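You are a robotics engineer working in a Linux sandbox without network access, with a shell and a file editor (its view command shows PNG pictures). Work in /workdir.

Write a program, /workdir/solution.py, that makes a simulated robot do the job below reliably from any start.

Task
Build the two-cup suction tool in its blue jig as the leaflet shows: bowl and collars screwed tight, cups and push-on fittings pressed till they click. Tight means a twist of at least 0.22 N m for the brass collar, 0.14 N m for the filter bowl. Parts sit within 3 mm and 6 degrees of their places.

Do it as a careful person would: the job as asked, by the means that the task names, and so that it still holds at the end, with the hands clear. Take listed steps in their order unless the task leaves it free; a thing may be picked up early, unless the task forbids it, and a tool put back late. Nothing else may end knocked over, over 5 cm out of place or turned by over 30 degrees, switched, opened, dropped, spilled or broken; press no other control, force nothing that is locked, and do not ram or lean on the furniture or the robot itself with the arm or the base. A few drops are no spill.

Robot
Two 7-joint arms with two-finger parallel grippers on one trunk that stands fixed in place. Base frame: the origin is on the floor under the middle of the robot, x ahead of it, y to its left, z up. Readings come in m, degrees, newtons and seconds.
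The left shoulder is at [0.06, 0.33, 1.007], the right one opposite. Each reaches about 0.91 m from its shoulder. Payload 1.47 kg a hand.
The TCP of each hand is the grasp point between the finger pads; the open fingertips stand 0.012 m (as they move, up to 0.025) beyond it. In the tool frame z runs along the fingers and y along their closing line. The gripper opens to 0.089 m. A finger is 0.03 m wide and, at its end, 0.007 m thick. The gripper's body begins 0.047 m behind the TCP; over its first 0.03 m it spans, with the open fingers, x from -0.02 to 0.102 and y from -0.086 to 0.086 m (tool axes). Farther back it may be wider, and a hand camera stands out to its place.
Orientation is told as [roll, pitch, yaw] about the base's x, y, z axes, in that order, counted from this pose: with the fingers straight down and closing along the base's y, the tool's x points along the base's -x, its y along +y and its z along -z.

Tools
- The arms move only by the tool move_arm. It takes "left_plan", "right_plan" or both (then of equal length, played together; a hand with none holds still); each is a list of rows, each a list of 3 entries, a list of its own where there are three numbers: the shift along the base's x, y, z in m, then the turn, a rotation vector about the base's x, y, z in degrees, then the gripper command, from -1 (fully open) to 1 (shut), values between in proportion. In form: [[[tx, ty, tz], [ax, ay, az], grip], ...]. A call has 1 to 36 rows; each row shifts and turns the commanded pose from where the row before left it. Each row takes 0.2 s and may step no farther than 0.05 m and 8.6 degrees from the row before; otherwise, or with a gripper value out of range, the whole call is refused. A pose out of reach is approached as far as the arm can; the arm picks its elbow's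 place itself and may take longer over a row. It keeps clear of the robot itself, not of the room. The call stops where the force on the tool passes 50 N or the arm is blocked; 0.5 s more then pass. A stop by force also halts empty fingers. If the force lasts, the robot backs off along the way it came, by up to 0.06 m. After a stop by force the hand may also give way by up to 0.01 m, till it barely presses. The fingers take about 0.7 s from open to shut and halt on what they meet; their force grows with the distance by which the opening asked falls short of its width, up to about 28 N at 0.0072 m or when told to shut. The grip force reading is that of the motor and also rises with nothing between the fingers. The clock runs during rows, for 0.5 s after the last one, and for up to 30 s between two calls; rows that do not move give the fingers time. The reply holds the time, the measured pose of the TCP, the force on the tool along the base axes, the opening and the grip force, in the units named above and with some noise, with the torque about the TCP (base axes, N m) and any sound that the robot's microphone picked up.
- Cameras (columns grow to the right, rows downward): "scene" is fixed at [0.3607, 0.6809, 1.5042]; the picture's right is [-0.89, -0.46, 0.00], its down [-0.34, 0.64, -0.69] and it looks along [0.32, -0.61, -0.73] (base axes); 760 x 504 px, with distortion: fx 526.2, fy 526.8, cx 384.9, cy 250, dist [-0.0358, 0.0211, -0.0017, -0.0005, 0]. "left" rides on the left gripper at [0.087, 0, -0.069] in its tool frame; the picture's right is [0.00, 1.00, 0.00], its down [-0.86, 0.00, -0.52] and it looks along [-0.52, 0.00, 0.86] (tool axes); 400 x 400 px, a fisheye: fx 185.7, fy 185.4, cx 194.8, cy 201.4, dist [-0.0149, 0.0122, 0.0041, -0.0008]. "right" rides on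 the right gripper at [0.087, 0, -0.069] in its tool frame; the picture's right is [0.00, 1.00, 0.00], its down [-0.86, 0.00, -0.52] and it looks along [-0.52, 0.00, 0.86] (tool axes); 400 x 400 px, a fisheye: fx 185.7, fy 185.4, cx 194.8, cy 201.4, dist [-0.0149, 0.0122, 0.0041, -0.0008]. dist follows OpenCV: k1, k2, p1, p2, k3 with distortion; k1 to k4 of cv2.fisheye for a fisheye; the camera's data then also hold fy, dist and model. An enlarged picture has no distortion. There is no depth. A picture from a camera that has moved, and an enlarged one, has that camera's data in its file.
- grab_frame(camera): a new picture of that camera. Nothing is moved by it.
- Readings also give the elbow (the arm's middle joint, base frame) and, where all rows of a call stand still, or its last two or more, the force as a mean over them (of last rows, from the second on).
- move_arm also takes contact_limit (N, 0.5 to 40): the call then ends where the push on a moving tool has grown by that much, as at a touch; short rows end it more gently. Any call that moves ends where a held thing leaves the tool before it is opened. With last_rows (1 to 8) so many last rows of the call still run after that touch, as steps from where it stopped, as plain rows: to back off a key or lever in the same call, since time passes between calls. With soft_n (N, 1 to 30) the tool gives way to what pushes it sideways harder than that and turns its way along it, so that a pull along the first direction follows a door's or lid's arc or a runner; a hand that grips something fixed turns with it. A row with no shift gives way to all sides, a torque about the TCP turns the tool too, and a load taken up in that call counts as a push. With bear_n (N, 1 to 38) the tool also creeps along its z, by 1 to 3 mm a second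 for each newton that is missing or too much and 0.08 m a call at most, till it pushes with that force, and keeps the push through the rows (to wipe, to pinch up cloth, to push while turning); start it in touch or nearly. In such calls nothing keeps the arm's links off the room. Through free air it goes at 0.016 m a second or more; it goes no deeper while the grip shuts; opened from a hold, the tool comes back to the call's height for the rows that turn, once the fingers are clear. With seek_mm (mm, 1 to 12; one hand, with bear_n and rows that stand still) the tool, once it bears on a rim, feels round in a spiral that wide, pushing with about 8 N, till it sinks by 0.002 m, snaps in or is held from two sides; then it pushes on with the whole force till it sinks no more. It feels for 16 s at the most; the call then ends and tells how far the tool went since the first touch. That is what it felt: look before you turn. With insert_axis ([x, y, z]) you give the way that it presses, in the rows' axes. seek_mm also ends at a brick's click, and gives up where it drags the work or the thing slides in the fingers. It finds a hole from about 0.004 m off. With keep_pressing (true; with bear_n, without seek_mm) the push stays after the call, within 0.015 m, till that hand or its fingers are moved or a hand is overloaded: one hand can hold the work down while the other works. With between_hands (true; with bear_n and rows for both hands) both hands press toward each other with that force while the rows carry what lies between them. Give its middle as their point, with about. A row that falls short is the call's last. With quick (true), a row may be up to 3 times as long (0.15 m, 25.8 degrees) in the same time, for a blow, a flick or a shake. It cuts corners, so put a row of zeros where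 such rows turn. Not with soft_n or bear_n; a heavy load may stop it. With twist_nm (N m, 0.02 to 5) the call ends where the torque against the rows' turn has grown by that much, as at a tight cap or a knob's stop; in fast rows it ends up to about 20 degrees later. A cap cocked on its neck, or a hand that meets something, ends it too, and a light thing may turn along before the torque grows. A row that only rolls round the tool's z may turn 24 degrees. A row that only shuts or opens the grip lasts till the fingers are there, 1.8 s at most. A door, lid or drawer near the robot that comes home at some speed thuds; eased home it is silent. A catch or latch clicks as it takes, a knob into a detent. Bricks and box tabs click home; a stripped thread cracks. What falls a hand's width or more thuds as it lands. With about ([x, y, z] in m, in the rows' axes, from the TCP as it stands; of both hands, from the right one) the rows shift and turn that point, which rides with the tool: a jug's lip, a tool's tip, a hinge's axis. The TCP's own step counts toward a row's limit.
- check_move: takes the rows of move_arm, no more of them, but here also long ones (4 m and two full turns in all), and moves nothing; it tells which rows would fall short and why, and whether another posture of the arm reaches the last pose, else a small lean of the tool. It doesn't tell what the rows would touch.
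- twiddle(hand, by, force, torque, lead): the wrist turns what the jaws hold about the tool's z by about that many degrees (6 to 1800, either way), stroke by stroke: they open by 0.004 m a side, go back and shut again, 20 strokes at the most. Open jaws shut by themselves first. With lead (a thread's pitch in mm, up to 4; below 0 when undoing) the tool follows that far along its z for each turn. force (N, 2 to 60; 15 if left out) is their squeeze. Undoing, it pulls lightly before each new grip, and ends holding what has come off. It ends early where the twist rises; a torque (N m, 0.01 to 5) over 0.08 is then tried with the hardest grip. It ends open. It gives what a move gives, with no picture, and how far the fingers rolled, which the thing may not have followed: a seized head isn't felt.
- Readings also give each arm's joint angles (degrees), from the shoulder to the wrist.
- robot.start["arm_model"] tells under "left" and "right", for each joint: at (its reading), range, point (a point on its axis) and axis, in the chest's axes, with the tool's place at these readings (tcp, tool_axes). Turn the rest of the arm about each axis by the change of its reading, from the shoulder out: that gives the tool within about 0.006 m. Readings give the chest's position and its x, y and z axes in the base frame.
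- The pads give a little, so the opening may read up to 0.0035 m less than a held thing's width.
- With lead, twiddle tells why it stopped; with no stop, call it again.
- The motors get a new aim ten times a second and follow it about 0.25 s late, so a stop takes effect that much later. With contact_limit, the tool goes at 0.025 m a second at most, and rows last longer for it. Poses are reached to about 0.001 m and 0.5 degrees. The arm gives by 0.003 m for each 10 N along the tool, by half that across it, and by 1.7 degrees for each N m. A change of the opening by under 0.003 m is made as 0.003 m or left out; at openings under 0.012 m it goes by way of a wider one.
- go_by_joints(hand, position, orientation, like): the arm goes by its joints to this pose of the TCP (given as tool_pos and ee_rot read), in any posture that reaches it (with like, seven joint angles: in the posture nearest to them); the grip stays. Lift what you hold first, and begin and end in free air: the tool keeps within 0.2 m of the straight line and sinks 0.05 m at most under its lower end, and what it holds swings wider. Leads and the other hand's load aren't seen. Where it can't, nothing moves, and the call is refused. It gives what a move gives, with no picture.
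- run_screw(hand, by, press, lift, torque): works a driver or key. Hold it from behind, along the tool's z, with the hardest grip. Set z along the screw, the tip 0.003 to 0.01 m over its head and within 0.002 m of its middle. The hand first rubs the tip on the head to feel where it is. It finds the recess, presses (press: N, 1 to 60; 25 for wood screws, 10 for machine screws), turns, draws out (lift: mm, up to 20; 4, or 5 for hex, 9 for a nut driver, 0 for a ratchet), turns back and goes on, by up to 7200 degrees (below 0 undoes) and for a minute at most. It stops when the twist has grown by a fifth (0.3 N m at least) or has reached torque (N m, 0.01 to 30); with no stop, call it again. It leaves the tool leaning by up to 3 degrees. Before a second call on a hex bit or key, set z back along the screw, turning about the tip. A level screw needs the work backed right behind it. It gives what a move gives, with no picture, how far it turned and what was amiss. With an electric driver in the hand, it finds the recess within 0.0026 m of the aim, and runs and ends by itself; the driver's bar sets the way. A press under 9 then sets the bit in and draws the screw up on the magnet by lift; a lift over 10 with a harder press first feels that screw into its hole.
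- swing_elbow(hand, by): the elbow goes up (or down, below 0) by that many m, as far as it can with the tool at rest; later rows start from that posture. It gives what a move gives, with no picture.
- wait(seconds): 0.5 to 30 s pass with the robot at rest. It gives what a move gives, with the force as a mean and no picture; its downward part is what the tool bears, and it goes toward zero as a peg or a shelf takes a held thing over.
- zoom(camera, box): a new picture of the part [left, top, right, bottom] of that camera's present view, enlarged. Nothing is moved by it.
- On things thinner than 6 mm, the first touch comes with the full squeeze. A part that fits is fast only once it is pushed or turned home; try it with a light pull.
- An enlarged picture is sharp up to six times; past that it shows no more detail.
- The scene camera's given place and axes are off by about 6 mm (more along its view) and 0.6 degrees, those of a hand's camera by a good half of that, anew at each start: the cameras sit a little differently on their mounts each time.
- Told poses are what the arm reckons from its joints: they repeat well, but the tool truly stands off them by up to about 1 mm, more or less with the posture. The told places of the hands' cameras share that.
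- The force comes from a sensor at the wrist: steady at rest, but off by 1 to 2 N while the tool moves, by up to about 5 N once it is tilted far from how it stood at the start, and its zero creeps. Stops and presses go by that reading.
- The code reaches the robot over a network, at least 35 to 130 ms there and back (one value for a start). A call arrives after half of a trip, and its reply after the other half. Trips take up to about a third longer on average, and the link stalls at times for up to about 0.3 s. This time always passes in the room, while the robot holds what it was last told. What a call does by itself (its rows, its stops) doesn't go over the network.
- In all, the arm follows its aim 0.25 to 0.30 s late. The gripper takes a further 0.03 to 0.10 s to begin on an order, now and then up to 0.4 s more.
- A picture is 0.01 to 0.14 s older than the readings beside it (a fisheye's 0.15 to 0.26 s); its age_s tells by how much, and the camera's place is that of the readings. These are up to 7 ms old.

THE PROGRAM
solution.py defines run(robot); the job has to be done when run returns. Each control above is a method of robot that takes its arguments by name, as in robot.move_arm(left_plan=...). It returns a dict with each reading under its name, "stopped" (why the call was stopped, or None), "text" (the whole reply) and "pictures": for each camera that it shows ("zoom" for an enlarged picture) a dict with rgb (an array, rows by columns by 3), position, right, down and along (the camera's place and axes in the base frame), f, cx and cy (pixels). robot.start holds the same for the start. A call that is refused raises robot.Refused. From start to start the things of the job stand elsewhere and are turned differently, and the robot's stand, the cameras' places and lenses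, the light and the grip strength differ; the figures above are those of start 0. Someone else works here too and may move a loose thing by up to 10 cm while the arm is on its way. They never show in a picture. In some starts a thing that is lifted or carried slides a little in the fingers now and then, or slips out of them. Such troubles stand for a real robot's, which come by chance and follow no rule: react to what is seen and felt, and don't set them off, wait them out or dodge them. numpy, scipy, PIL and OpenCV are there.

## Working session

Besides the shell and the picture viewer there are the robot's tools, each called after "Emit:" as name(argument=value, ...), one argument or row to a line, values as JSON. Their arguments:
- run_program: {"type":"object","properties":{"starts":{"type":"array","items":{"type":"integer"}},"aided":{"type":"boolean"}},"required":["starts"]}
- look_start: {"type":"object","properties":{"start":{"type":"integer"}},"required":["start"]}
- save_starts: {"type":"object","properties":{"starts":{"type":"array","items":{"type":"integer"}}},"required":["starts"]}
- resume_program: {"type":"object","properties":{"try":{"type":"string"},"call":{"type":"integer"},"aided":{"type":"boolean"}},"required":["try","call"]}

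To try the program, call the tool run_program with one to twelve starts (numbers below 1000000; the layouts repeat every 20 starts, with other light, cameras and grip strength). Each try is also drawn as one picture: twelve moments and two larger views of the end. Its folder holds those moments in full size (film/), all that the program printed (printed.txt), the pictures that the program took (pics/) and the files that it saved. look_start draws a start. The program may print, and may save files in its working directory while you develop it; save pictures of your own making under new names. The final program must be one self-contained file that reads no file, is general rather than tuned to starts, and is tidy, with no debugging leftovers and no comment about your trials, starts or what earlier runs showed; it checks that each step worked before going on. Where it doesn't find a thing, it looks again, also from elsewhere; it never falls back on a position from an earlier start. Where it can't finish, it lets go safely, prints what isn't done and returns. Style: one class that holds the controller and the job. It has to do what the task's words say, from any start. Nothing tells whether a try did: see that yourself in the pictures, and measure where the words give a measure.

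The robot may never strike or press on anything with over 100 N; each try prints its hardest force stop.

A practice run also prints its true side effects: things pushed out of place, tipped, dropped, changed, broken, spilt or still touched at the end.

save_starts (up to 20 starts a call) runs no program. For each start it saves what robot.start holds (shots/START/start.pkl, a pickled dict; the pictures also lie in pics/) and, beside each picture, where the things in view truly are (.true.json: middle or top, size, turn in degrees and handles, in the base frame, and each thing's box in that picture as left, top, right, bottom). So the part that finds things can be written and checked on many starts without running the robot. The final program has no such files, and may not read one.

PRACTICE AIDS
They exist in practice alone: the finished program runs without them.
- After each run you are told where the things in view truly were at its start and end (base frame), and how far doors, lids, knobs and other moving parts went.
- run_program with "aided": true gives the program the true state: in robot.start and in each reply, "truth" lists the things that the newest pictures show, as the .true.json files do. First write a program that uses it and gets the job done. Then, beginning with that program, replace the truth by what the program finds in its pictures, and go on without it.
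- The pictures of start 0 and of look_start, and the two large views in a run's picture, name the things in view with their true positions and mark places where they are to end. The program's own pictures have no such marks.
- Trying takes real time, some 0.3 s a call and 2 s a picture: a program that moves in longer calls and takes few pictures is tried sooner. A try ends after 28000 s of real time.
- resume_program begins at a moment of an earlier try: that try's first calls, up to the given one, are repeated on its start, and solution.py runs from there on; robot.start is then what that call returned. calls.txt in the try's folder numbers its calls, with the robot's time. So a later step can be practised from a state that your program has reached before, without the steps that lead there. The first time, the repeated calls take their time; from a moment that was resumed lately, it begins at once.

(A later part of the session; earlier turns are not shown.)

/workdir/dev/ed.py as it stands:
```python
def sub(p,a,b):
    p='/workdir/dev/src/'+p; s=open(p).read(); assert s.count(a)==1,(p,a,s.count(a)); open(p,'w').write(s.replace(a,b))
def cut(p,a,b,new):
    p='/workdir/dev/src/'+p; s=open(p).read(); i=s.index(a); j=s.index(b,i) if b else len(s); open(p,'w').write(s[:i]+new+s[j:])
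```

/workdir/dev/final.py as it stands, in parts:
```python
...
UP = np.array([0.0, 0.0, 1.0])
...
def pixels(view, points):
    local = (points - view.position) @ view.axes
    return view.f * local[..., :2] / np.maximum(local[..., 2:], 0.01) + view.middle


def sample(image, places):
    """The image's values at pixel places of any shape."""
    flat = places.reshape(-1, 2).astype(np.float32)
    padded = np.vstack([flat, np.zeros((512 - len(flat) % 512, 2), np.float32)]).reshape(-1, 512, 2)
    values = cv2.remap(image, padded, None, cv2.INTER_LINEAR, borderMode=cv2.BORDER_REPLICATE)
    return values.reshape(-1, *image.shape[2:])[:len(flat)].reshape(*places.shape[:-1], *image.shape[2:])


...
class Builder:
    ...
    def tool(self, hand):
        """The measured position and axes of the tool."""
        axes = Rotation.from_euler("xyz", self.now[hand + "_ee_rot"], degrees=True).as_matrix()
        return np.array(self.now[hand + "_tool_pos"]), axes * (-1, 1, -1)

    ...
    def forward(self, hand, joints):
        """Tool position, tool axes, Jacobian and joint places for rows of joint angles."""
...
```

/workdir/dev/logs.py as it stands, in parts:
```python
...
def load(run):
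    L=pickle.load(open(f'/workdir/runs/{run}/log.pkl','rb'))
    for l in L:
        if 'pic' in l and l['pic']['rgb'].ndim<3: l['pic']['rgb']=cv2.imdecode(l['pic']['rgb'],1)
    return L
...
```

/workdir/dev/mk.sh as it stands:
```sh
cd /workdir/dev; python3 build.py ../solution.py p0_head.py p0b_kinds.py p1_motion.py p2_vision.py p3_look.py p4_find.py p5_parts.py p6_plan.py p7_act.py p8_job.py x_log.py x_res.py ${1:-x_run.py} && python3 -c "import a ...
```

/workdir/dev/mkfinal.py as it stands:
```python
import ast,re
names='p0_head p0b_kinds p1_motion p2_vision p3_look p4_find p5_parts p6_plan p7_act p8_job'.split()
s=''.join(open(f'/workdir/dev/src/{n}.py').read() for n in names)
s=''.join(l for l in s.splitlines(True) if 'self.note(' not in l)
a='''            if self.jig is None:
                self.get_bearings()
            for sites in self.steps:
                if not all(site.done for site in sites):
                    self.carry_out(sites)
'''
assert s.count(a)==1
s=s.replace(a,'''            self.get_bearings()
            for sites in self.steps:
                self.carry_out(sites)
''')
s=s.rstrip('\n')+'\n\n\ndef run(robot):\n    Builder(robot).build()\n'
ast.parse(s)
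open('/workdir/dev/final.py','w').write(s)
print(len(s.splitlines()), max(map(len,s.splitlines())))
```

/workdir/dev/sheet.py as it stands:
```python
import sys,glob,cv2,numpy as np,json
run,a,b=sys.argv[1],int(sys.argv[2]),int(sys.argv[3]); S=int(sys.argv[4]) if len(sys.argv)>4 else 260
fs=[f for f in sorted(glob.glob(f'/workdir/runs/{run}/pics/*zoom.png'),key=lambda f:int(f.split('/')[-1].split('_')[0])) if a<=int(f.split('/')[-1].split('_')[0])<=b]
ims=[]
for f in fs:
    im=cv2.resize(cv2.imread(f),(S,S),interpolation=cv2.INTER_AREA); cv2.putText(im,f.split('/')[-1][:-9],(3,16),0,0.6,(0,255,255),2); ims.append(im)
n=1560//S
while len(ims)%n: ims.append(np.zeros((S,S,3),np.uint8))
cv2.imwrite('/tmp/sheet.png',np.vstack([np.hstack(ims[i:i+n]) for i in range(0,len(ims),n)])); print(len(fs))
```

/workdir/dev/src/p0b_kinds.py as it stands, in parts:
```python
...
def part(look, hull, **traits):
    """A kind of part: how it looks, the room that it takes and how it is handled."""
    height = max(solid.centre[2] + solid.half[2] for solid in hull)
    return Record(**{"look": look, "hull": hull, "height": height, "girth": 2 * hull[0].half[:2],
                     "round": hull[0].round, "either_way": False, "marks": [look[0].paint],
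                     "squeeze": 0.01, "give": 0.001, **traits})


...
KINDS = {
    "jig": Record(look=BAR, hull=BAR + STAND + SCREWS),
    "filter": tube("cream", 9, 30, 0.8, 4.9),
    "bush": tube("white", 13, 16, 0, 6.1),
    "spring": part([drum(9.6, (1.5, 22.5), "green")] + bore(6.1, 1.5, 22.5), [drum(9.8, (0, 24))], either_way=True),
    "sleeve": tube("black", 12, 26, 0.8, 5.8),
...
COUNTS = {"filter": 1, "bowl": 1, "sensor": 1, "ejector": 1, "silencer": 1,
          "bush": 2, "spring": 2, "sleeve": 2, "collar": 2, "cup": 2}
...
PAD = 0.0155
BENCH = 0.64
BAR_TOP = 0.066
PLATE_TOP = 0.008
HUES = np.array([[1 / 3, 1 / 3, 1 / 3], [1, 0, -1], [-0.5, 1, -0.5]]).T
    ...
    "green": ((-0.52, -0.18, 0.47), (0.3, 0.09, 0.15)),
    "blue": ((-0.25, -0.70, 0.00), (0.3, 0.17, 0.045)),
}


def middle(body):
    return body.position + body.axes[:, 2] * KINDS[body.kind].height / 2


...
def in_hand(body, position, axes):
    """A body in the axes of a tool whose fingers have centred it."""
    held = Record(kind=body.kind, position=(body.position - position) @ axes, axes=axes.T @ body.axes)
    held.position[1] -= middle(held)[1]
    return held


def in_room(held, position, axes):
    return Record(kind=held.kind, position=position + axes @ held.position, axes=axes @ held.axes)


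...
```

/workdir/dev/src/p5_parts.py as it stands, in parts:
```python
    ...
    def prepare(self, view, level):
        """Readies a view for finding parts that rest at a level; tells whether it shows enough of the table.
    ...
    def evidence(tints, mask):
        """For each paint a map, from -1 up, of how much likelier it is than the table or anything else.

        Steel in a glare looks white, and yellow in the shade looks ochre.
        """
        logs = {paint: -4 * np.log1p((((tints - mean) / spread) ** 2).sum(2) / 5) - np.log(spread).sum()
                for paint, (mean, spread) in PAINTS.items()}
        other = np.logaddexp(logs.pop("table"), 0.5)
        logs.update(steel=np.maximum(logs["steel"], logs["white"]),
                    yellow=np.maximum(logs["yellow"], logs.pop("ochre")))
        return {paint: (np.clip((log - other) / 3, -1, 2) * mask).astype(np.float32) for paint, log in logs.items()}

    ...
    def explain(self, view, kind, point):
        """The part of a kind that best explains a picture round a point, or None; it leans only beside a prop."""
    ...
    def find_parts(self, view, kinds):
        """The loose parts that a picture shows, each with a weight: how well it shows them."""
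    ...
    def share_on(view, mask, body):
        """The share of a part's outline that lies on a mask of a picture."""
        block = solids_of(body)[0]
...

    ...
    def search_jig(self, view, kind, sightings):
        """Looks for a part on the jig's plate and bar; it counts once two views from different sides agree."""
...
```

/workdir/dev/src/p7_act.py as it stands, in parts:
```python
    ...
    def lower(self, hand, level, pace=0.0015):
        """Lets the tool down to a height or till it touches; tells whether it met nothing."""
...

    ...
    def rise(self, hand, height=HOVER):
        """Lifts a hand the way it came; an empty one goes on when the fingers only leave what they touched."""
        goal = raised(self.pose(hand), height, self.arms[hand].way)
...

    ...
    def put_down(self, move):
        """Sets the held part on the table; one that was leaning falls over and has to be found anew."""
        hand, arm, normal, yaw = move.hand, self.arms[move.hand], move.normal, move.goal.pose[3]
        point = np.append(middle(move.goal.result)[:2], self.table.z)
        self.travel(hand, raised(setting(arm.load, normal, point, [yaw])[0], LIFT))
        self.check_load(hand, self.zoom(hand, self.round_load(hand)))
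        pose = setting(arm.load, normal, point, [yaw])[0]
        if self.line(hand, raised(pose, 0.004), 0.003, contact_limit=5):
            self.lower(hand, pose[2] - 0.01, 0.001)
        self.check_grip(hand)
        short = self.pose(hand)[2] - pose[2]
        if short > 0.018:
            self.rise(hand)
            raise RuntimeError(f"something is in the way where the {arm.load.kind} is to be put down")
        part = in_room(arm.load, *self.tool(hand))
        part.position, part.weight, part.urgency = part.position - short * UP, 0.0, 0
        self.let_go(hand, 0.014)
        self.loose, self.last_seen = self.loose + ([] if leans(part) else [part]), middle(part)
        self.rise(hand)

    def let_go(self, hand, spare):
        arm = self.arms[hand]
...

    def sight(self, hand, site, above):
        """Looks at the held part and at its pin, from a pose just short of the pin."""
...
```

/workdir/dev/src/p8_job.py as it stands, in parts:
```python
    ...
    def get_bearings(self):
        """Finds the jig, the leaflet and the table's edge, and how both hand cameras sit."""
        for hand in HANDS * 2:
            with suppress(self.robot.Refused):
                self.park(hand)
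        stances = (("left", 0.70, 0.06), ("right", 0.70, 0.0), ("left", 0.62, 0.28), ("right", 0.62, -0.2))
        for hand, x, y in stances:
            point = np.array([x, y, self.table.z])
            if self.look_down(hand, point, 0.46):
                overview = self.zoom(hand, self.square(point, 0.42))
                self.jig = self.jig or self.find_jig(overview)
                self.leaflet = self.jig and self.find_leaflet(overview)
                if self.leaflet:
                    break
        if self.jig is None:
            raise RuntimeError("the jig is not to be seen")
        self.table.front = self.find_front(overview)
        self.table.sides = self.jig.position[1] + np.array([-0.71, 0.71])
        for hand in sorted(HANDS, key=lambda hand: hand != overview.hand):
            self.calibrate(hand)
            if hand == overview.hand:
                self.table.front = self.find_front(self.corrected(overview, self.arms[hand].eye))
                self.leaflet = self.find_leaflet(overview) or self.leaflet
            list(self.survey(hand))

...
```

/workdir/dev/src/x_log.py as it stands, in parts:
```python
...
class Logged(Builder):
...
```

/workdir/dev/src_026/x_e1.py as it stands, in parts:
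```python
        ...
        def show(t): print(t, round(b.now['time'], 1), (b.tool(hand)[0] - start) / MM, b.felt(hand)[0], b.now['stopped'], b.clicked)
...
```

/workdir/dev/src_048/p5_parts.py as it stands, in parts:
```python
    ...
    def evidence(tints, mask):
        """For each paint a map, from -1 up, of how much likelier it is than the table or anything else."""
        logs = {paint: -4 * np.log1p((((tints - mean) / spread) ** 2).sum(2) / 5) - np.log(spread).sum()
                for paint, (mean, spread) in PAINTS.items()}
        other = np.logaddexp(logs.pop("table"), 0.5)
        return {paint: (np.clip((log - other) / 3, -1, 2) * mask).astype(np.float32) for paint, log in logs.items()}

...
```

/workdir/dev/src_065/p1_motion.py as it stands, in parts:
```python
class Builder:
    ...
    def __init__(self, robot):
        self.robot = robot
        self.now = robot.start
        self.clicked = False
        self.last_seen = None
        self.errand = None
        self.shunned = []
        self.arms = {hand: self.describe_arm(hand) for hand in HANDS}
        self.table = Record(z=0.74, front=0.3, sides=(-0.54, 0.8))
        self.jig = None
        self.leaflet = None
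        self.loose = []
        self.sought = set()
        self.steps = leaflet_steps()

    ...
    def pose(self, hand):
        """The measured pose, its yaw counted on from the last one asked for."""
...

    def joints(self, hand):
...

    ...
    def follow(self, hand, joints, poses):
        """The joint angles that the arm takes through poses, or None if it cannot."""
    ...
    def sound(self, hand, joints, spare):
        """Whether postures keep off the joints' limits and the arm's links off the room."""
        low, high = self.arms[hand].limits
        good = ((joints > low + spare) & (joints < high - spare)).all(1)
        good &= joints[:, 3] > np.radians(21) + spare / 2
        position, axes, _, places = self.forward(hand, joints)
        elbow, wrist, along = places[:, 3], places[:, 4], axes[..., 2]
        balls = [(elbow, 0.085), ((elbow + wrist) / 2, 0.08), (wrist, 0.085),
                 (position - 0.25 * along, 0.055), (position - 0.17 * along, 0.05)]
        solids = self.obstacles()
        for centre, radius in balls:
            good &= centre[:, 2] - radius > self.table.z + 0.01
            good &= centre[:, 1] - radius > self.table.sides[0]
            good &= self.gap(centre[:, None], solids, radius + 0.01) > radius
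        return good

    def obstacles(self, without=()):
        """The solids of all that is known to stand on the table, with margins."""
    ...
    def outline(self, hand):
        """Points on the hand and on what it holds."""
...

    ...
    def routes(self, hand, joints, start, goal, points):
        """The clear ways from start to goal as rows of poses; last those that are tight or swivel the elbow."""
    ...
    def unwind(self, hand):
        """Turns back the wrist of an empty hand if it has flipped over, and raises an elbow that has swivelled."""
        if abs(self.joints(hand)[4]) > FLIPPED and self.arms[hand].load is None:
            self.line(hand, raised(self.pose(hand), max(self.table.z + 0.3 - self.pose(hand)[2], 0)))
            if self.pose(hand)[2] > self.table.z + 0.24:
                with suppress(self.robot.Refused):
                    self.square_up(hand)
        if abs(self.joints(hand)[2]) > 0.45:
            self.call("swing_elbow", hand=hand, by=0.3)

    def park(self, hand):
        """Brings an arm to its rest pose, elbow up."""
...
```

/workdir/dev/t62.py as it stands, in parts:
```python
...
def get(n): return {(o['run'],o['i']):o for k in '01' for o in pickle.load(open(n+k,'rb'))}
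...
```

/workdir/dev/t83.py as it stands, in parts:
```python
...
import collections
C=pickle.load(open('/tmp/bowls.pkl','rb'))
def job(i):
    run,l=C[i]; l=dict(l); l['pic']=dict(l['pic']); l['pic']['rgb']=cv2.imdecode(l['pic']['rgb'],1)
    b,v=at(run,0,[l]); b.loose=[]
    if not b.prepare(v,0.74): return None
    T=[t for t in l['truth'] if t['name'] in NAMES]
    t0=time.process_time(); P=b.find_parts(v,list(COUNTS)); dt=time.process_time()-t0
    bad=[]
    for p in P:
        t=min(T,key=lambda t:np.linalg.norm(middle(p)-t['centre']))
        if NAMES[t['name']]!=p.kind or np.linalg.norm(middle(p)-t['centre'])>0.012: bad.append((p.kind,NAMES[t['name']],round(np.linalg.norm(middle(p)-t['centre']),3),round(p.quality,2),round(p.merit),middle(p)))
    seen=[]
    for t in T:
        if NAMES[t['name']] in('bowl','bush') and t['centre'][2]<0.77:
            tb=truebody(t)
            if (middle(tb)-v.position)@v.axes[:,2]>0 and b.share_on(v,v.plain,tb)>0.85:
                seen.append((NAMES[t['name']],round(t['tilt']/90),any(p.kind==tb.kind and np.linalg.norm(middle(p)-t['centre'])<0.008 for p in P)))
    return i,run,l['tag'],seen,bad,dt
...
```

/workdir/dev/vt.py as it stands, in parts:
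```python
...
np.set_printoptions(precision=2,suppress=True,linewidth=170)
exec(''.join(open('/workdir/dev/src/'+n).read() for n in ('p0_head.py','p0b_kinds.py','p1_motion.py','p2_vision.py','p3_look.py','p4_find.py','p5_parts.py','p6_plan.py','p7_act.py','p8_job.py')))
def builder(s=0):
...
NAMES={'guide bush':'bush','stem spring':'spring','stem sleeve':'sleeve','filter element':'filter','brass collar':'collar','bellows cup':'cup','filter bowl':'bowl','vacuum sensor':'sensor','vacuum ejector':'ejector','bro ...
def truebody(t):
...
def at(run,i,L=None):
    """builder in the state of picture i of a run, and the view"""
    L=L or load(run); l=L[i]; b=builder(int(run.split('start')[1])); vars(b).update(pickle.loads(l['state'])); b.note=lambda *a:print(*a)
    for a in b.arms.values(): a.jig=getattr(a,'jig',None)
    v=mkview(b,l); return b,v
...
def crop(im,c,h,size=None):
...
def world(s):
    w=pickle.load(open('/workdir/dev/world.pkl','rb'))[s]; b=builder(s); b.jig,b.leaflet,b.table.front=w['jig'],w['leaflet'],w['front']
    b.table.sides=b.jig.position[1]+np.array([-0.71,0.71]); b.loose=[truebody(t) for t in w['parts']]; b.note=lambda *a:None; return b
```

```bash
cd /workdir/dev; python3 - <<'E'
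import sys; sys.path.insert(0,'.')
from ed import *
sub('p5_parts.py','''        logs.update(steel=np.maximum(logs["steel"], logs["white"]),
''','''        logs.update(steel=np.maximum(logs["steel"], logs["white"]), clear=np.maximum(logs["clear"], logs["white"]),
''')
sub('p5_parts.py','Steel in a glare looks white,','Steel and clear plastic in a glare look white,')
E
time python3 t83.py 067,064
```

```text
[(('bowl', 0, True), 97), (('bowl', 1, True), 89), (('bush', 0, False), 4), (('bush', 0, True), 192)]
time 1.116623895199386
missed [(829, ('bush', 0)), (982, ('bush', 0)), (983, ('bush', 0)), (1025, ('bush', 0))]
782 064_start114 look_at ('bowl', 'collar', np.float64(0.017), np.float64(0.54), 482, array([0.52, 0.22, 0.76]))
865 064_start121 look_at ('sleeve', 'bowl', np.float64(0.016), np.float64(0.5), 605, array([0.76, 0.14, 0.75]))
875 064_start122 look_at ('sleeve', 'sensor', np.float64(0.009), np.float64(0.4), 250, array([0.7 , 0.15, 0.75]))
913 067_start130 look_at ('bowl', 'collar', np.float64(0.016), np.float64(0.5), 751, array([0.55, 0.11, 0.76]))
914 067_start130 look_at ('bowl', 'collar', np.float64(0.016), np.float64(0.55), 1067, array([0.54, 0.11, 0.76]))
962 067_start133 look_at ('bowl', 'collar', np.float64(0.044), np.float64(0.38), 275, array([0.54, 0.24, 0.76]))
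975 067_start136 look_at ('bowl', 'cup', np.float64(0.046), np.float64(0.34), 144, array([ 0.75, -0.05,  0.76]))
981 067_start136 look_at ('bowl', 'collar', np.float64(0.044), np.float64(0.32), 168, array([ 0.75, -0.06,  0.76]))
983 067_start136 look_at ('sleeve', 'bowl', np.float64(0.014), np.float64(0.69), 794, array([0.54, 0.14, 0.75]))
986 067_start136 look_at ('bowl', 'collar', np.float64(0.044), np.float64(0.33), 557, array([ 0.75, -0.06,  0.76]))
987 067_start136 look_at ('sleeve', 'bowl', np.float64(0.016), np.float64(0.69), 690, array([0.53, 0.14, 0.75]))
1012 067_start202 look_at ('bowl', 'collar', np.float64(0.044), np.float64(0.37), 113, array([0.69, 0.21, 0.76]))
1015 067_start202 look_at ('bowl', 'collar', np.float64(0.016), np.float64(0.56), 1282, array([0.68, 0.26, 0.76]))
1035 067_start202 look_at ('bush', 'collar', np.float64(0.015), np.float64(0.63), 363, array([0.62, 0.09, 0.75]))
1035 067_start202 look_at ('filter', 'collar', np.float64(0.011), np.float64(0.5), 284, array([0.61, 0.11, 0.75]))
1059 067_start205 look_at ('sleeve', 'sensor', np.float64(0.01), np.float64(0.45), 301, array([0.59, 0.12, 0.75]))
real	3m22.460s
user	6m30.954s
sys	0m8.579s
```

```bash
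cd /workdir/dev; cat > t84.py <<'E'
from vt import *
C=pickle.load(open('/tmp/bowls.pkl','rb')); ims=[]
for a in sys.argv[1:]:
    i,kind=a.split(':'); run,l=C[int(i)]; l=dict(l); l['pic']=dict(l['pic']); l['pic']['rgb']=cv2.imdecode(l['pic']['rgb'],1)
    b,v=at(run,0,[l]); b.loose=[]; b.prepare(v,0.74); P=b.find_parts(v,list(COUNTS))
    for t in l['truth']:
        if NAMES.get(t['name'])!=kind: continue
        tb=truebody(t); c=np.array(t['centre'])
        if (c-v.position)@v.axes[:,2]<0 or b.share_on(v,v.plain,tb)<0.5 or any(p.kind==kind and np.linalg.norm(middle(p)-c)<0.008 for p in P): continue
        im=crop(v.rgb,pixels(v,c),60*v.scale,250); cv2.putText(im,a,(3,16),0,0.6,(255,255,0),2); ims.append(im)
        print(a,[(k,round(g.merit),round(g.quality,2)) for k in COUNTS for g in [b.explain(v,k,np.append(c[:2],0.74))] if g and g.merit>0])
        px=pixels(v,c+(0.008,0.008,KINDS[kind].height/2)); print('   rgb',sample(v.rgb.astype(np.float32),px[None]))
show(ims,6)
E
python3 t84.py 982:bush 983:bush 829:bush 1025:bush 782:collar 913:collar 914:collar 1015:collar 1035:collar
```

```text
982:bush [('bowl', 448, np.float64(0.58)), ('sensor', 309, np.float64(0.59)), ('bush', 522, np.float64(0.89))]
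   rgb [[149.47 155.48 152.75]]
983:bush [('bowl', 576, np.float64(0.71)), ('sensor', 363, np.float64(0.71)), ('bush', 527, np.float64(0.89))]
   rgb [[165.25 164.79 160.14]]
829:bush [('bowl', 532, np.float64(0.0)), ('sensor', 396, np.float64(0.61)), ('bush', 507, np.float64(0.0))]
   rgb [[178.12 179.   180.12]]
1025:bush [('bowl', 351, np.float64(0.0)), ('sensor', 377, np.float64(0.76)), ('bush', 396, np.float64(0.0))]
   rgb [[200.05 198.31 200.88]]
782:collar [('filter', 138, np.float64(0.55)), ('bowl', 399, np.float64(0.49)), ('bush', 408, np.float64(0.6))]
   rgb [[237.59 232.91 211.66]]
913:collar [('bowl', 715, np.float64(0.48)), ('sensor', 126, np.float64(0.51)), ('bush', 482, np.float64(0.64))]
   rgb [[254.34 254.96 239.21]]
914:collar [('bowl', 1001, np.float64(0.52)), ('sensor', 136, np.float64(0.49)), ('bush', 512, np.float64(0.61))]
   rgb [[254.82 255.   243.93]]
1015:collar [('bowl', 1268, np.float64(0.54)), ('sensor', 220, np.float64(0.52)), ('bush', 469, np.float64(0.56))]
   rgb [[254.08 251.93 251.59]]
1035:collar [('filter', 301, np.float64(0.52)), ('bowl', 331, np.float64(0.53)), ('sensor', 43, np.float64(0.51)), ('bush', 316, np.float64(0.57))]
   rgb [[254.59 252.09 235.78]]
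```

View /workdir/dev/m.png

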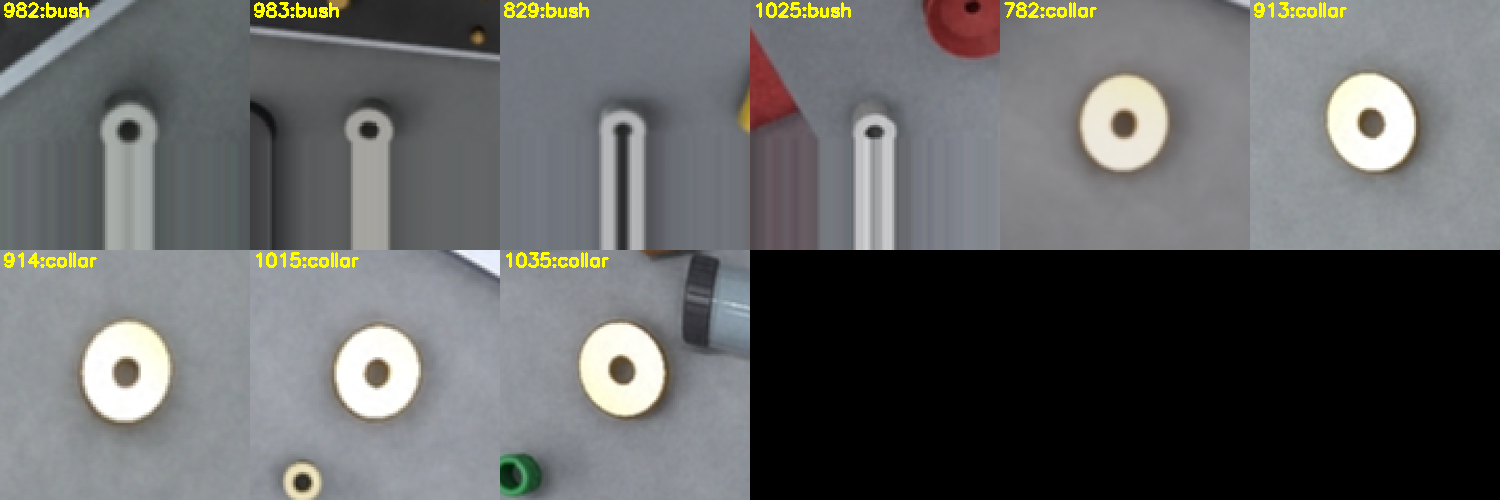

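```bash
cd /workdir/dev; sed -i "s/if NAMES\[t\['name'\]\] in('bowl','bush') and t/if t/; s/b.share_on(v,v.plain,tb)>0.85/b.share_on(v,v.plain,tb)>0.93/" t83.py; python3 t83.py 067,064 > /tmp/a.txt; python3 - <<'E'
import sys; sys.path.insert(0,'.')
from ed import *
cut('p5_parts.py','        logs.update(steel=','        return {paint: (np.clip','''        for paint, look in ALSO_LOOKS:
            logs[paint] = np.maximum(logs[paint], logs[look])
''')
sub('p5_parts.py','''anything else.

        Steel and clear plastic in a glare look white, and yellow in the shade looks ochre.
        """''','''anything else."""''')
sub('p0b_kinds.py','''    "blue": ((-0.25, -0.70, 0.00), (0.3, 0.17, 0.045)),
}
''','''    "blue": ((-0.25, -0.70, 0.00), (0.3, 0.17, 0.045)),
}
# How paints look in a glare or in the shade.
ALSO_LOOKS = (("steel", "white"), ("clear", "white"), ("brass", "white"), ("brass", "cream"), ("yellow", "ochre"))
''')
E
python3 t83.py 067,064 > /tmp/b.txt; head -3 /tmp/a.txt; wc -l /tmp/a.txt; cat /tmp/b.txt
```

```text
[(('bowl', 0, True), 96), (('bowl', 1, True), 88), (('bush', 0, False), 1), (('bush', 0, True), 191), (('collar', 0, False), 5), (('collar', 0, True), 175), (('cup', 0, True), 139), (('ejector', 1, True), 102), (('filter', 0, True), 102), (('sensor', 1, False), 1), (('sensor', 1, True), 88), (('silencer', 1, True), 120), (('sleeve', 0, True), 163), (('spring', 0, True), 222)]
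time 1.116749257822085
missed [(782, ('collar', 0)), (804, ('sensor', 1)), (913, ('collar', 0)), (914, ('collar', 0)), (983, ('bush', 0)), (1015, ('collar', 0)), (1035, ('collar', 0))]
19 /tmp/a.txt
[(('bowl', 0, True), 96), (('bowl', 1, True), 88), (('bush', 0, False), 3), (('bush', 0, True), 189), (('collar', 0, True), 180), (('cup', 0, True), 139), (('ejector', 1, True), 102), (('filter', 0, True), 102), (('sensor', 1, False), 1), (('sensor', 1, True), 88), (('silencer', 1, True), 120), (('sleeve', 0, True), 163), (('spring', 0, True), 222)]
time 1.3239698685245405
missed [(804, ('sensor', 1)), (809, ('bush', 0)), (983, ('bush', 0)), (1065, ('bush', 0))]
865 064_start121 look_at ('sleeve', 'bowl', np.float64(0.016), np.float64(0.5), 605, array([0.76, 0.14, 0.75]))
875 064_start122 look_at ('sleeve', 'sensor', np.float64(0.009), np.float64(0.4), 250, array([0.7 , 0.15, 0.75]))
962 067_start133 look_at ('bowl', 'collar', np.float64(0.044), np.float64(0.38), 275, array([0.54, 0.24, 0.76]))
975 067_start136 look_at ('bowl', 'cup', np.float64(0.046), np.float64(0.34), 144, array([ 0.75, -0.05,  0.76]))
981 067_start136 look_at ('bowl', 'collar', np.float64(0.044), np.float64(0.32), 168, array([ 0.75, -0.06,  0.76]))
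983 067_start136 look_at ('sleeve', 'bowl', np.float64(0.014), np.float64(0.69), 794, array([0.54, 0.14, 0.75]))
986 067_start136 look_at ('bowl', 'collar', np.float64(0.044), np.float64(0.33), 557, array([ 0.75, -0.06,  0.76]))
987 067_start136 look_at ('sleeve', 'bowl', np.float64(0.016), np.float64(0.69), 690, array([0.53, 0.14, 0.75]))
1012 067_start202 look_at ('bowl', 'collar', np.float64(0.044), np.float64(0.37), 113, array([0.69, 0.21, 0.76]))
1059 067_start205 look_at ('sleeve', 'sensor', np.float64(0.01), np.float64(0.45), 301, array([0.59, 0.12, 0.75]))
```

```bash
cd /workdir/dev; python3 t84.py 809:bush 1065:bush 804:sensor 865:bowl 987:bowl 875:sensor
```

```text
809:bush [('bowl', 556, np.float64(0.68)), ('sensor', 619, np.float64(0.91)), ('ejector', 55, np.float64(0.0)), ('silencer', 275, np.float64(0.76)), ('bush', 451, np.float64(0.0)), ('collar', 573, np.float64(0.89))]
   rgb [[210.38 207.41 202.41]]
1065:bush [('bowl', 577, np.float64(0.0)), ('sensor', 528, np.float64(0.62)), ('silencer', 193, np.float64(0.39)), ('bush', 640, np.float64(0.76)), ('collar', 702, np.float64(0.82))]
   rgb [[155.75 160.56 162.31]]
804:sensor [('sensor', 720, np.float64(0.81))]
   rgb [[155.92 118.88  32.16]]
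875:sensor [('sensor', 229, np.float64(0.51)), ('sleeve', 207, np.float64(0.59)), ('collar', 81, np.float64(0.0))]
   rgb [[127.57  94.89  38.59]]
```

View /workdir/dev/m.png

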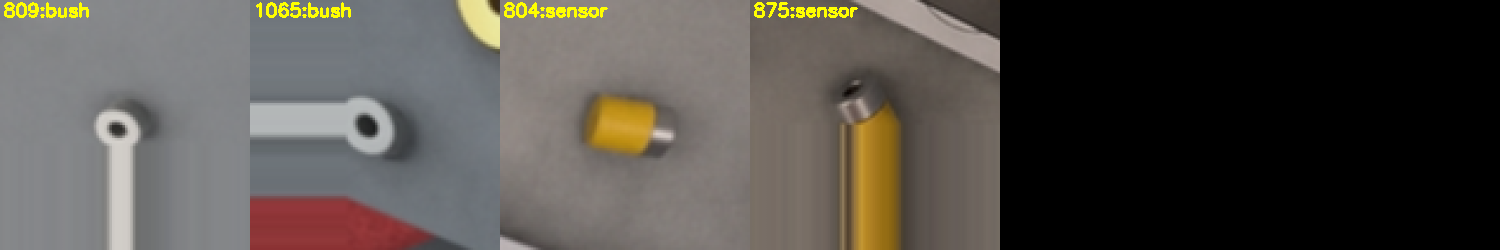

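```bash
cd /workdir/dev; cat > t85.py <<'E'
from vt import *
from multiprocessing import Pool
import glob,os,collections
def job(run):
    L=load(run); out=[]; cnt=collections.Counter(); sight={'bowl':[],'collar':[]}
    for i,l in enumerate(L):
        if l.get('tag') not in ('look_at','look_again','round_jig') or not l.get('truth'): continue
        b,v=at(run,i,L)
        if not hasattr(b,'steps') or b.jig is None: continue
        T=[t for t in l['truth'] if t['name'] in NAMES]
        if not T: continue
        if MODE=='jig':
            if l['tag']=='look_again': continue
            for kind in sight:
                if all(s.done for ss in b.steps for s in ss if s.kind==kind): continue
                n=len(b.loose); m=len(sight[kind]); b.search_jig(v,kind,sight[kind]); cnt['jig']+=1
                for p in sight[kind][m:]:
                    t=min(T,key=lambda t:np.linalg.norm(middle(p)-t['centre']))
                    out.append((run,i,'TAKEN' if len(b.loose)>n else 'seen',p.kind,NAMES[t['name']],round(np.linalg.norm(middle(p)-t['centre']),3),round(p.quality,2),(middle(p)-b.jig.position).round(3)))
            continue
        if l['tag']!='look_again': continue
        if not b.prepare(v,0.74): continue
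        fin=[s[0].kind for s in b.steps if all(x.done for x in s)]
        P=b.find_parts(v,[k for k in COUNTS if k not in fin])
        for p in P:
            t=min(T,key=lambda t:np.linalg.norm(middle(p)-t['centre'])); d=np.linalg.norm(middle(p)-t['centre'])
            ok=NAMES[t['name']]==p.kind and d<0.006; cnt[p.kind,ok]+=1
            if not ok: out.append((run,i,p.kind,NAMES[t['name']],round(d,3),round(p.quality,2),round(p.weight,2)))
    return cnt,out
MODE=sys.argv[1]
if __name__=='__main__':
    runs=[os.path.basename(os.path.dirname(f)) for p in sys.argv[2:] for f in sorted(glob.glob(f'/workdir/runs/{p}*/log.pkl'))]
    R=Pool(2).map(job,runs,1); print(sorted(sum((r[0] for r in R),collections.Counter()).items(),key=str))
    for r in R:
        for o in r[1]: print(*o)
E
time python3 t85.py near 064 057; for r in ../runs/0[4-6]*/log.pkl; do d=$(dirname $r); n=$(grep -c " HUNT " $d/notes.txt); echo -n "$(basename $d):$n "; done
```

```text
[(('bowl', np.False_), 1), (('bowl', np.True_), 62), (('bush', np.False_), 2), (('bush', np.True_), 69), (('collar', np.True_), 73), (('cup', np.True_), 55), (('ejector', np.True_), 63), (('filter', np.True_), 25), (('sensor', np.True_), 61), (('silencer', np.True_), 65), (('sleeve', np.True_), 89), (('spring', np.True_), 76)]
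064_start116 31 bush bush 0.007 0.59 0.52
057_start106 29 bowl bowl 0.037 0.38 0.28
057_start106 31 bush bush 0.018 0.34 0.13
040_start15:1 041_start15:0 042_start24:0 042_start33:3 042_start60:3 042_start61:0 042_start62:0 042_start63:1 042_start65:2 042_start66:2 042_start67:9 042_start68:1 042_start69:0 042_start70:1 043_start71:2 043_start72:0 043_start74:0 043_start75:0 043_start76:2 043_start77:1 043_start78:0 043_start79:1 043_start80:0 043_start82:6 043_start84:1 043_start87:0 045_start22:2 045_start42:2 045_start62:0 045_start82:0 048_start81:9 048_start83:8 048_start85:8 048_start86:7 048_start88:6 048_start89:5 048_start90:6 048_start92:3 048_start95:8 048_start97:15 049_start83:0 050_start97:2 051_start85:3 052_start83:0 053_start83:0 055_start83:0 057_start100:1 057_start101:8 057_start102:2 057_start103:1 057_start104:3 057_start105:1 057_start106:0 057_start107:2 057_start108:1 057_start109:1 057_start110:0 057_start111:0 062_start108:2 063_start108:1 064_start112:0 064_start113:0 064_start114:3 064_start115:2 064_start116:0 064_start117:2 064_start118:0 064_start119:3 064_start120:0 064_start121:0 064_start122:0 064_start123:0 067_start130:0 067_start131:0 067_start133:0 067_start136:0 067_start138:0 067_start202:1 067_start204:0 067_start205:0 
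real	3m45.525s
user	7m9.534s
sys	0m7.384s
```

```bash
cd /workdir/dev; time timeout 560 python3 t85.py jig 057_start101 042_start67 048_start97 048_start81 043_start82 048_start95
```

```text
[('jig', 481)]
real	5m21.544s
user	9m45.191s
sys	0m7.789s
```

```bash
cd /workdir; tail -5 solution.py; diff -rq dev/src dev/src_065; diff dev/src_065/p5_parts.py dev/src/p5_parts.py; ls runs | tail -3
```

```text
            off = rng.uniform(-1, 1, 2) * (0.03 if k < 4 else 0.12)
            b.look_at(p + (*off, 0), None, [(150, 180, 210), (60, 90, 270, 300), (150, 180, 210), (120, 240)][k % 4])
    except Exception as e:
        b.note(traceback.format_exc()); print('FAILED', b.calls, repr(e)[:150])
    b.save()
Files dev/src/p0b_kinds.py and dev/src_065/p0b_kinds.py differ
Files dev/src/p5_parts.py and dev/src_065/p5_parts.py differ
Only in dev/src: x_e3.py
Files dev/src/x_log.py and dev/src_065/x_log.py differ
Only in dev/src: x_peek.py
43,46c43
<         """For each paint a map, from -1 up, of how much likelier it is than the table or anything else.
< 
<         Steel in a glare looks white, and yellow in the shade looks ochre.
<         """
---
>         """For each paint a map, from -1 up, of how much likelier it is than the table or anything else."""
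50,51c47,48
<         logs.update(steel=np.maximum(logs["steel"], logs["white"]),
<                     yellow=np.maximum(logs["yellow"], logs.pop("ochre")))
---
>         for paint, look in ALSO_LOOKS:
>             logs[paint] = np.maximum(logs[paint], logs[look])
123a121,127
>     @staticmethod
>     def patches(view, paint):
>         """The middles, in pixels, of the patches of a paint that are large enough to belong to a part."""
>         blurred = cv2.GaussianBlur(view.evidence[paint], (0, 0), 2 * view.scale)
>         _, _, stats, centres = cv2.connectedComponentsWithStats((blurred > 0.15).astype(np.uint8))
>         return centres[1:][stats[1:, cv2.CC_STAT_AREA] > 50 * view.scale ** 2]
> 
128,133c132,133
<             known = KINDS[kind]
<             blurred = cv2.GaussianBlur(view.evidence[known.mark], (0, 0), 2 * view.scale)
<             _, _, stats, centres = cv2.connectedComponentsWithStats((blurred > 0.15).astype(np.uint8))
<             radius = known.girth.min() / 2
<             points = [on_level(view, centre, view.level + radius)
<                       for centre in centres[1:][stats[1:, cv2.CC_STAT_AREA] > 50 * view.scale ** 2]]
---
>             points = [on_level(view, centre, view.level + KINDS[kind].girth.min() / 2)
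>                       for paint in KINDS[kind].marks for centre in self.patches(view, paint)]
067_start202
067_start204
067_start205
```

```bash
cd /workdir/dev; cat > t86.py <<'E'
from vt import *
import glob,os
b=builder(2); q=np.radians([[40.2,-44.6,-33.0,128.6,-22.6,89.7,15.3]])
pos,ax,J,pl=b.forward('right',q); print('places',pl[0].round(3),'axis4',J[0,3:,3]/0.3)
rows=[]
for f in sorted(glob.glob('/workdir/runs/064*/log.pkl'))+sorted(glob.glob('/workdir/runs/057*/log.pkl')):
    L=pickle.load(open(f,'rb')); s=int(f.split('start')[1].split('/')[0]); b=builder(s); jy=pickle.loads(L[-1]['state'])['jig'].position[1]
    Q=np.radians([l['q'] for l in L if l['hand']=='right']); pos,ax,J,pl=b.forward('right',Q)
    rows.append((s,round(jy,2),round((pl[:,3,1]-(jy-0.74)).min(),3),round((pl[:,4,1]-(jy-0.74)).min(),3),round((pos[:,1]-(jy-0.74)).min(),3)))
for r in sorted(rows,key=lambda r:r[2])[:10]: print(r)
E
python3 t86.py
```

```text
places [[ 0.06 -0.33  1.01]
 [ 0.06 -0.33  1.01]
 [-0.1  -0.46  1.22]
 [-0.06 -0.46  1.25]
 [ 0.28 -0.41  1.32]
 [ 0.28 -0.41  1.32]
 [ 0.36 -0.39  1.23]] axis4 [-0.25  0.89  0.38]
(111, np.float64(0.14), np.float64(0.208), np.float64(0.253), np.float64(0.275))
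(117, np.float64(0.04), np.float64(0.221), np.float64(0.284), np.float64(0.288))
(122, np.float64(0.14), np.float64(0.221), np.float64(0.294), np.float64(0.311))
(121, np.float64(0.14), np.float64(0.233), np.float64(0.255), np.float64(0.279))
(101, np.float64(0.14), np.float64(0.243), np.float64(0.187), np.float64(0.195))
(119, np.float64(0.14), np.float64(0.253), np.float64(0.254), np.float64(0.276))
(103, np.float64(0.09), np.float64(0.26), np.float64(0.178), np.float64(0.283))
(102, np.float64(0.14), np.float64(0.261), np.float64(0.297), np.float64(0.312))
(104, np.float64(0.04), np.float64(0.261), np.float64(0.287), np.float64(0.289))
(105, np.float64(0.04), np.float64(0.268), np.float64(0.21), np.float64(0.286))
```

```bash
cd /workdir/dev; python3 - <<'E'
import sys; sys.path.insert(0,'.')
from ed import *
sub('p1_motion.py','front=0.3, sides=(-0.54, 0.8))','front=0.3, wall=-0.58)')
sub('p1_motion.py','''        solids = self.obstacles()
        for centre, radius in balls:
            good &= centre[:, 2] - radius > self.table.z + 0.01
            good &= centre[:, 1] - radius > self.table.sides[0]
''','''        solids = self.obstacles()
        good &= elbow[:, 1] > min(self.table.wall + ELBOW_ROOM, self.now[hand + "_elbow"][1] - 0.005)
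        for centre, radius in balls:
            good &= centre[:, 2] - radius > self.table.z + 0.01
            good &= centre[:, 1] - radius > self.table.wall + 0.04
''')
sub('p1_motion.py','''        if abs(self.joints(hand)[2]) > 0.45:
''','''        if abs(self.joints(hand)[2]) > 0.45 or self.now[hand + "_elbow"][1] < self.table.wall + ELBOW_ROOM + 0.02:
''')
sub('p8_job.py','self.table.sides = self.jig.position[1] + np.array([-0.71, 0.71])','self.table.wall = self.jig.position[1] - BENCH - 0.1')
sub('p0b_kinds.py','BENCH = 0.64\n','BENCH = 0.64\nELBOW_ROOM = 0.175\n')
E
sed -i 's/b.table.sides=b.jig.position\[1\]+np.array(\[-0.71,0.71\])/b.table.wall=b.jig.position[1]-0.74/' vt.py
sed -i "s/    for a in b.arms.values(): a.jig=getattr(a,'jig',None)/    for a in b.arms.values(): a.jig=getattr(a,'jig',None)\n    if b.jig is not None: b.table.wall=b.jig.position[1]-0.74/" vt.py
cat > src/x_e4.py <<'E'

def run(robot):
    b = Logged(robot)
    b.jig = Record(kind='jig', position=np.array([0.78, 0.14, 0.806]), axes=np.eye(3)); b.table.front = 0.52; b.table.wall = -0.6
    b.arms['left'].parked = True
    h = 'right'; print(b.pose(h), np.degrees(b.joints(h)), b.now['right_elbow'])
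    global ELBOW_ROOM
    for ELBOW_ROOM in (0.1, 0.175):
        for k, poses in enumerate(b.routes(h, b.joints(h), b.pose(h), b.arms[h].rest, b.outline(h))):
            path = b.follow(h, b.joints(h), poses); print(ELBOW_ROOM, len(poses), np.degrees(path[-1]), b.forward(h, path)[3][:, 3, 1].min())
            if k > 1: break
    b.park(h); print(b.pose(h), np.degrees(b.joints(h)), b.now['right_elbow'], b.calls); print(open('notes.txt').read())
E
sh mk.sh x_e4.py
```

```text
2358 ../solution.py
```

Emit:
resume_program(
  try="065_start202",
  call=363,
  aided=true,
)

```text
start 202: the program ran to its end; ended at 606 s after 3 calls; force stops 0; side effects: none; picture: runs/068_start202/film.png
truly, at the start (base frame, m): guide bush middle [0.638, 0.445, 0.748], turned -87.0 degrees; stem spring middle [0.55, 0.32, 0.752], turned 62.0 degrees; stem sleeve middle [0.723, 0.432, 0.753], turned -174.0 degrees; guide bush middle [0.57, -0.148, 0.748], turned 36.0 degrees; stem spring middle [0.571, 0.16, 0.752], turned -35.0 degrees; stem sleeve middle [0.809, -0.052, 0.753], turned -137.0 degrees; filter element middle [0.616, 0.265, 0.755], turned -177.0 degrees; brass collar middle [0.676, 0.253, 0.746], turned -146.0 degrees; bellows cup middle [0.641, 0.37, 0.752], turned -135.0 degrees; brass collar middle [0.619, 0.104, 0.746], turned -71.0 degrees; bellows cup middle [0.654, -0.094, 0.752], turned 50.0 degrees; filter bowl middle [0.859, 0.288, 0.757], turned -49.0 degrees; vacuum sensor middle [0.689, 0.15, 0.752], turned -126.0 degrees; vacuum ejector middle [0.751, -0.121, 0.753], turned -83.0 degrees; bronze silencer middle [0.677, 0.081, 0.749], turned 101.0 degrees
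truly, at the end (base frame, m): guide bush middle [0.638, 0.445, 0.748], turned -87.0 degrees; stem spring middle [0.55, 0.32, 0.752], turned 62.0 degrees; stem sleeve middle [0.723, 0.432, 0.753], turned -174.0 degrees; guide bush middle [0.57, -0.148, 0.748], turned 36.0 degrees; stem spring middle [0.571, 0.16, 0.752], turned -35.0 degrees; stem sleeve middle [0.809, -0.052, 0.753], turned -137.0 degrees; filter element middle [0.78, 0.2, 0.83], turned -161.0 degrees; brass collar middle [0.676, 0.253, 0.746], turned -146.0 degrees; bellows cup middle [0.641, 0.37, 0.752], turned -135.0 degrees; brass collar middle [0.619, 0.104, 0.746], turned -71.0 degrees; bellows cup middle [0.654, -0.094, 0.752], turned 50.0 degrees; filter bowl middle [0.78, 0.2, 0.83], turned -131.0 degrees; vacuum sensor middle [0.78, 0.14, 0.824], turned 106.0 degrees; vacuum ejector middle [0.681, -0.011, 0.757], turned 140.0 degrees; bronze silencer middle [0.677, 0.081, 0.749], turned 101.0 degrees
[  0.667   0.001   0.838 140.006  60.202] [ 53.7  53.2 -14.7  76.1 -57.7  61.9 118.8] [0.228, -0.124, 1.142]
0.1 22 [ 43.162 -45.141 -35.129 127.256 -24.091  91.98   15.881] -0.47335912447991285
0.1 26 [ 24.223 -38.099 -24.451 128.167 -14.816  87.445   5.207] -0.4085334691397496
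0.1 29 [ 20.048 -37.043 -21.776 128.297 -12.938  86.819   3.088] -0.39543622300330245
0.175 26 [ 24.223 -38.099 -24.451 128.167 -14.816  87.445   5.207] -0.4085334691397496
0.175 29 [ 20.048 -37.043 -21.776 128.297 -12.938  86.819   3.088] -0.39543622300330245
0.175 21 [ 15.549 -36.08  -18.807 128.414 -10.972  86.26    0.88 ] -0.381764423884589
[  0.36  -0.39   1.08 179.9   -0.2 ] [ -7.3 -33.3  -2.8 128.4  -1.5  85.1  -9.5] [-0.0569, -0.3181, 1.2809] 3
```

```bash
cd /workdir/dev; python3 - <<'E'
import sys; sys.path.insert(0,'.')
from ed import *
sub('p8_job.py','self.jig.position[1] - BENCH - 0.1','self.jig.position[1] - WALL')
sub('p0b_kinds.py','BENCH = 0.64\n','BENCH = 0.64\nWALL = 0.74\n')
E
python3 sheet.py 065_start204 105 235 260
```

```text
11
```

View /tmp/sheet.png

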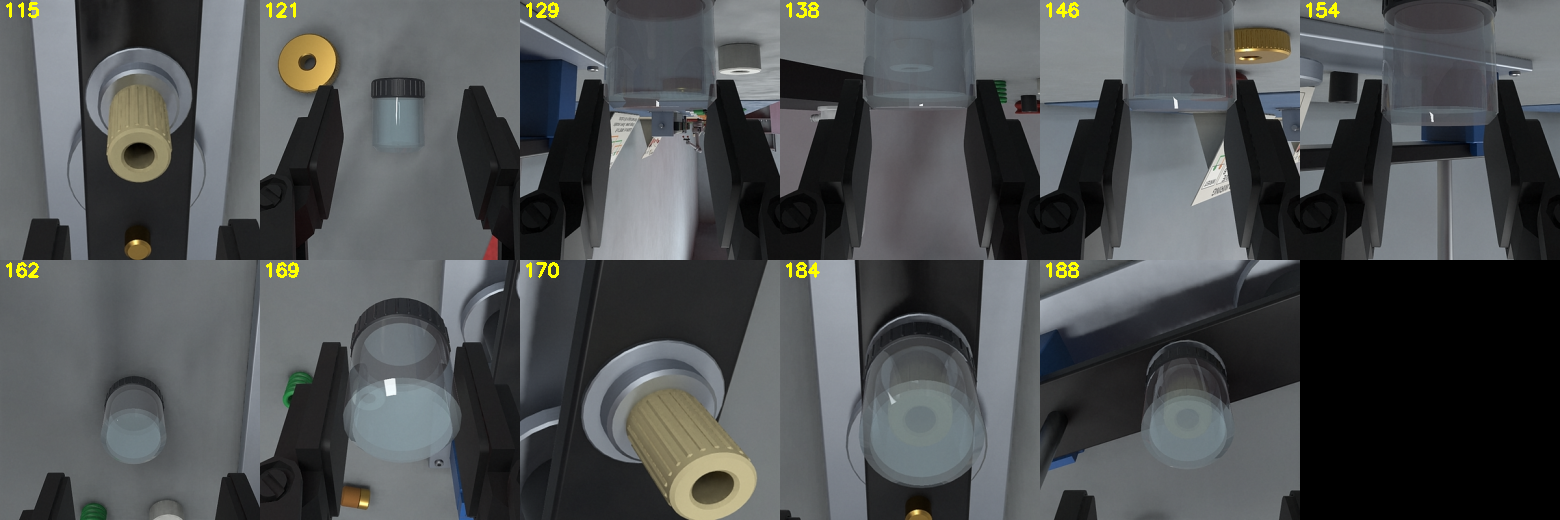

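```bash
cd /workdir/dev; python3 - <<'E'
import sys; sys.path.insert(0,'.')
from ed import *
sub('p7_act.py','self.lower(hand, pose[2] - 0.01, 0.001)','self.lower(hand, pose[2] - 0.025, 0.001)')
cut('p7_act.py','        if short > 0.018:','        self.let_go(hand, 0.014)\n        self.loose, self.last_seen','''        part = in_room(arm.load, *self.tool(hand))
        part.position, part.weight, part.urgency = part.position - short * UP, 0.0, 0
        if short > 0.018:
            arm.load = in_hand(part, *self.tool(hand))
            self.rise(hand)
            raise RuntimeError(f"the {part.kind} touches down too early: it has slid or something is in the way")
''')
E
sed -n '/def put_down/,/def let_go/p' src/p7_act.py; python3 mkfinal.py && python3 lint.py; sh mk.sh
```

```text
    def put_down(self, move):
        """Sets the held part on the table; one that was leaning falls over and has to be found anew."""
        hand, arm, normal, yaw = move.hand, self.arms[move.hand], move.normal, move.goal.pose[3]
        point = np.append(middle(move.goal.result)[:2], self.table.z)
        self.travel(hand, raised(setting(arm.load, normal, point, [yaw])[0], LIFT))
        self.check_load(hand, self.zoom(hand, self.round_load(hand)))
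        pose = setting(arm.load, normal, point, [yaw])[0]
        if self.line(hand, raised(pose, 0.004), 0.003, contact_limit=5):
            self.lower(hand, pose[2] - 0.025, 0.001)
        self.check_grip(hand)
        short = self.pose(hand)[2] - pose[2]
        part = in_room(arm.load, *self.tool(hand))
        part.position, part.weight, part.urgency = part.position - short * UP, 0.0, 0
        if short > 0.018:
            arm.load = in_hand(part, *self.tool(hand))
            self.rise(hand)
            raise RuntimeError(f"the {part.kind} touches down too early: it has slid or something is in the way")
        self.let_go(hand, 0.014)
        self.loose, self.last_seen = self.loose + ([] if leans(part) else [part]), middle(part)
        self.rise(hand)

    def let_go(self, hand, spare):
2250 119
Counter({100: 115, 110: 83})
no docstring: ['heading', 'unit', 'wrap', 'raised', 'top_of', 'pixels', 'grid', 'middle', 'solids_of', 'slimmest', 'upright', 'on_round_end', 'leans', 'in_room', '__init__', 'describe_arm', 'call', 'joints', 'width', 'rows', 'line', 'grip', 'mounted', 'cargo', 'ways', 'corrected', 'square', 'on_table', 'holding', 'check_grip', 'let_go', 'run']
2351 ../solution.py
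```

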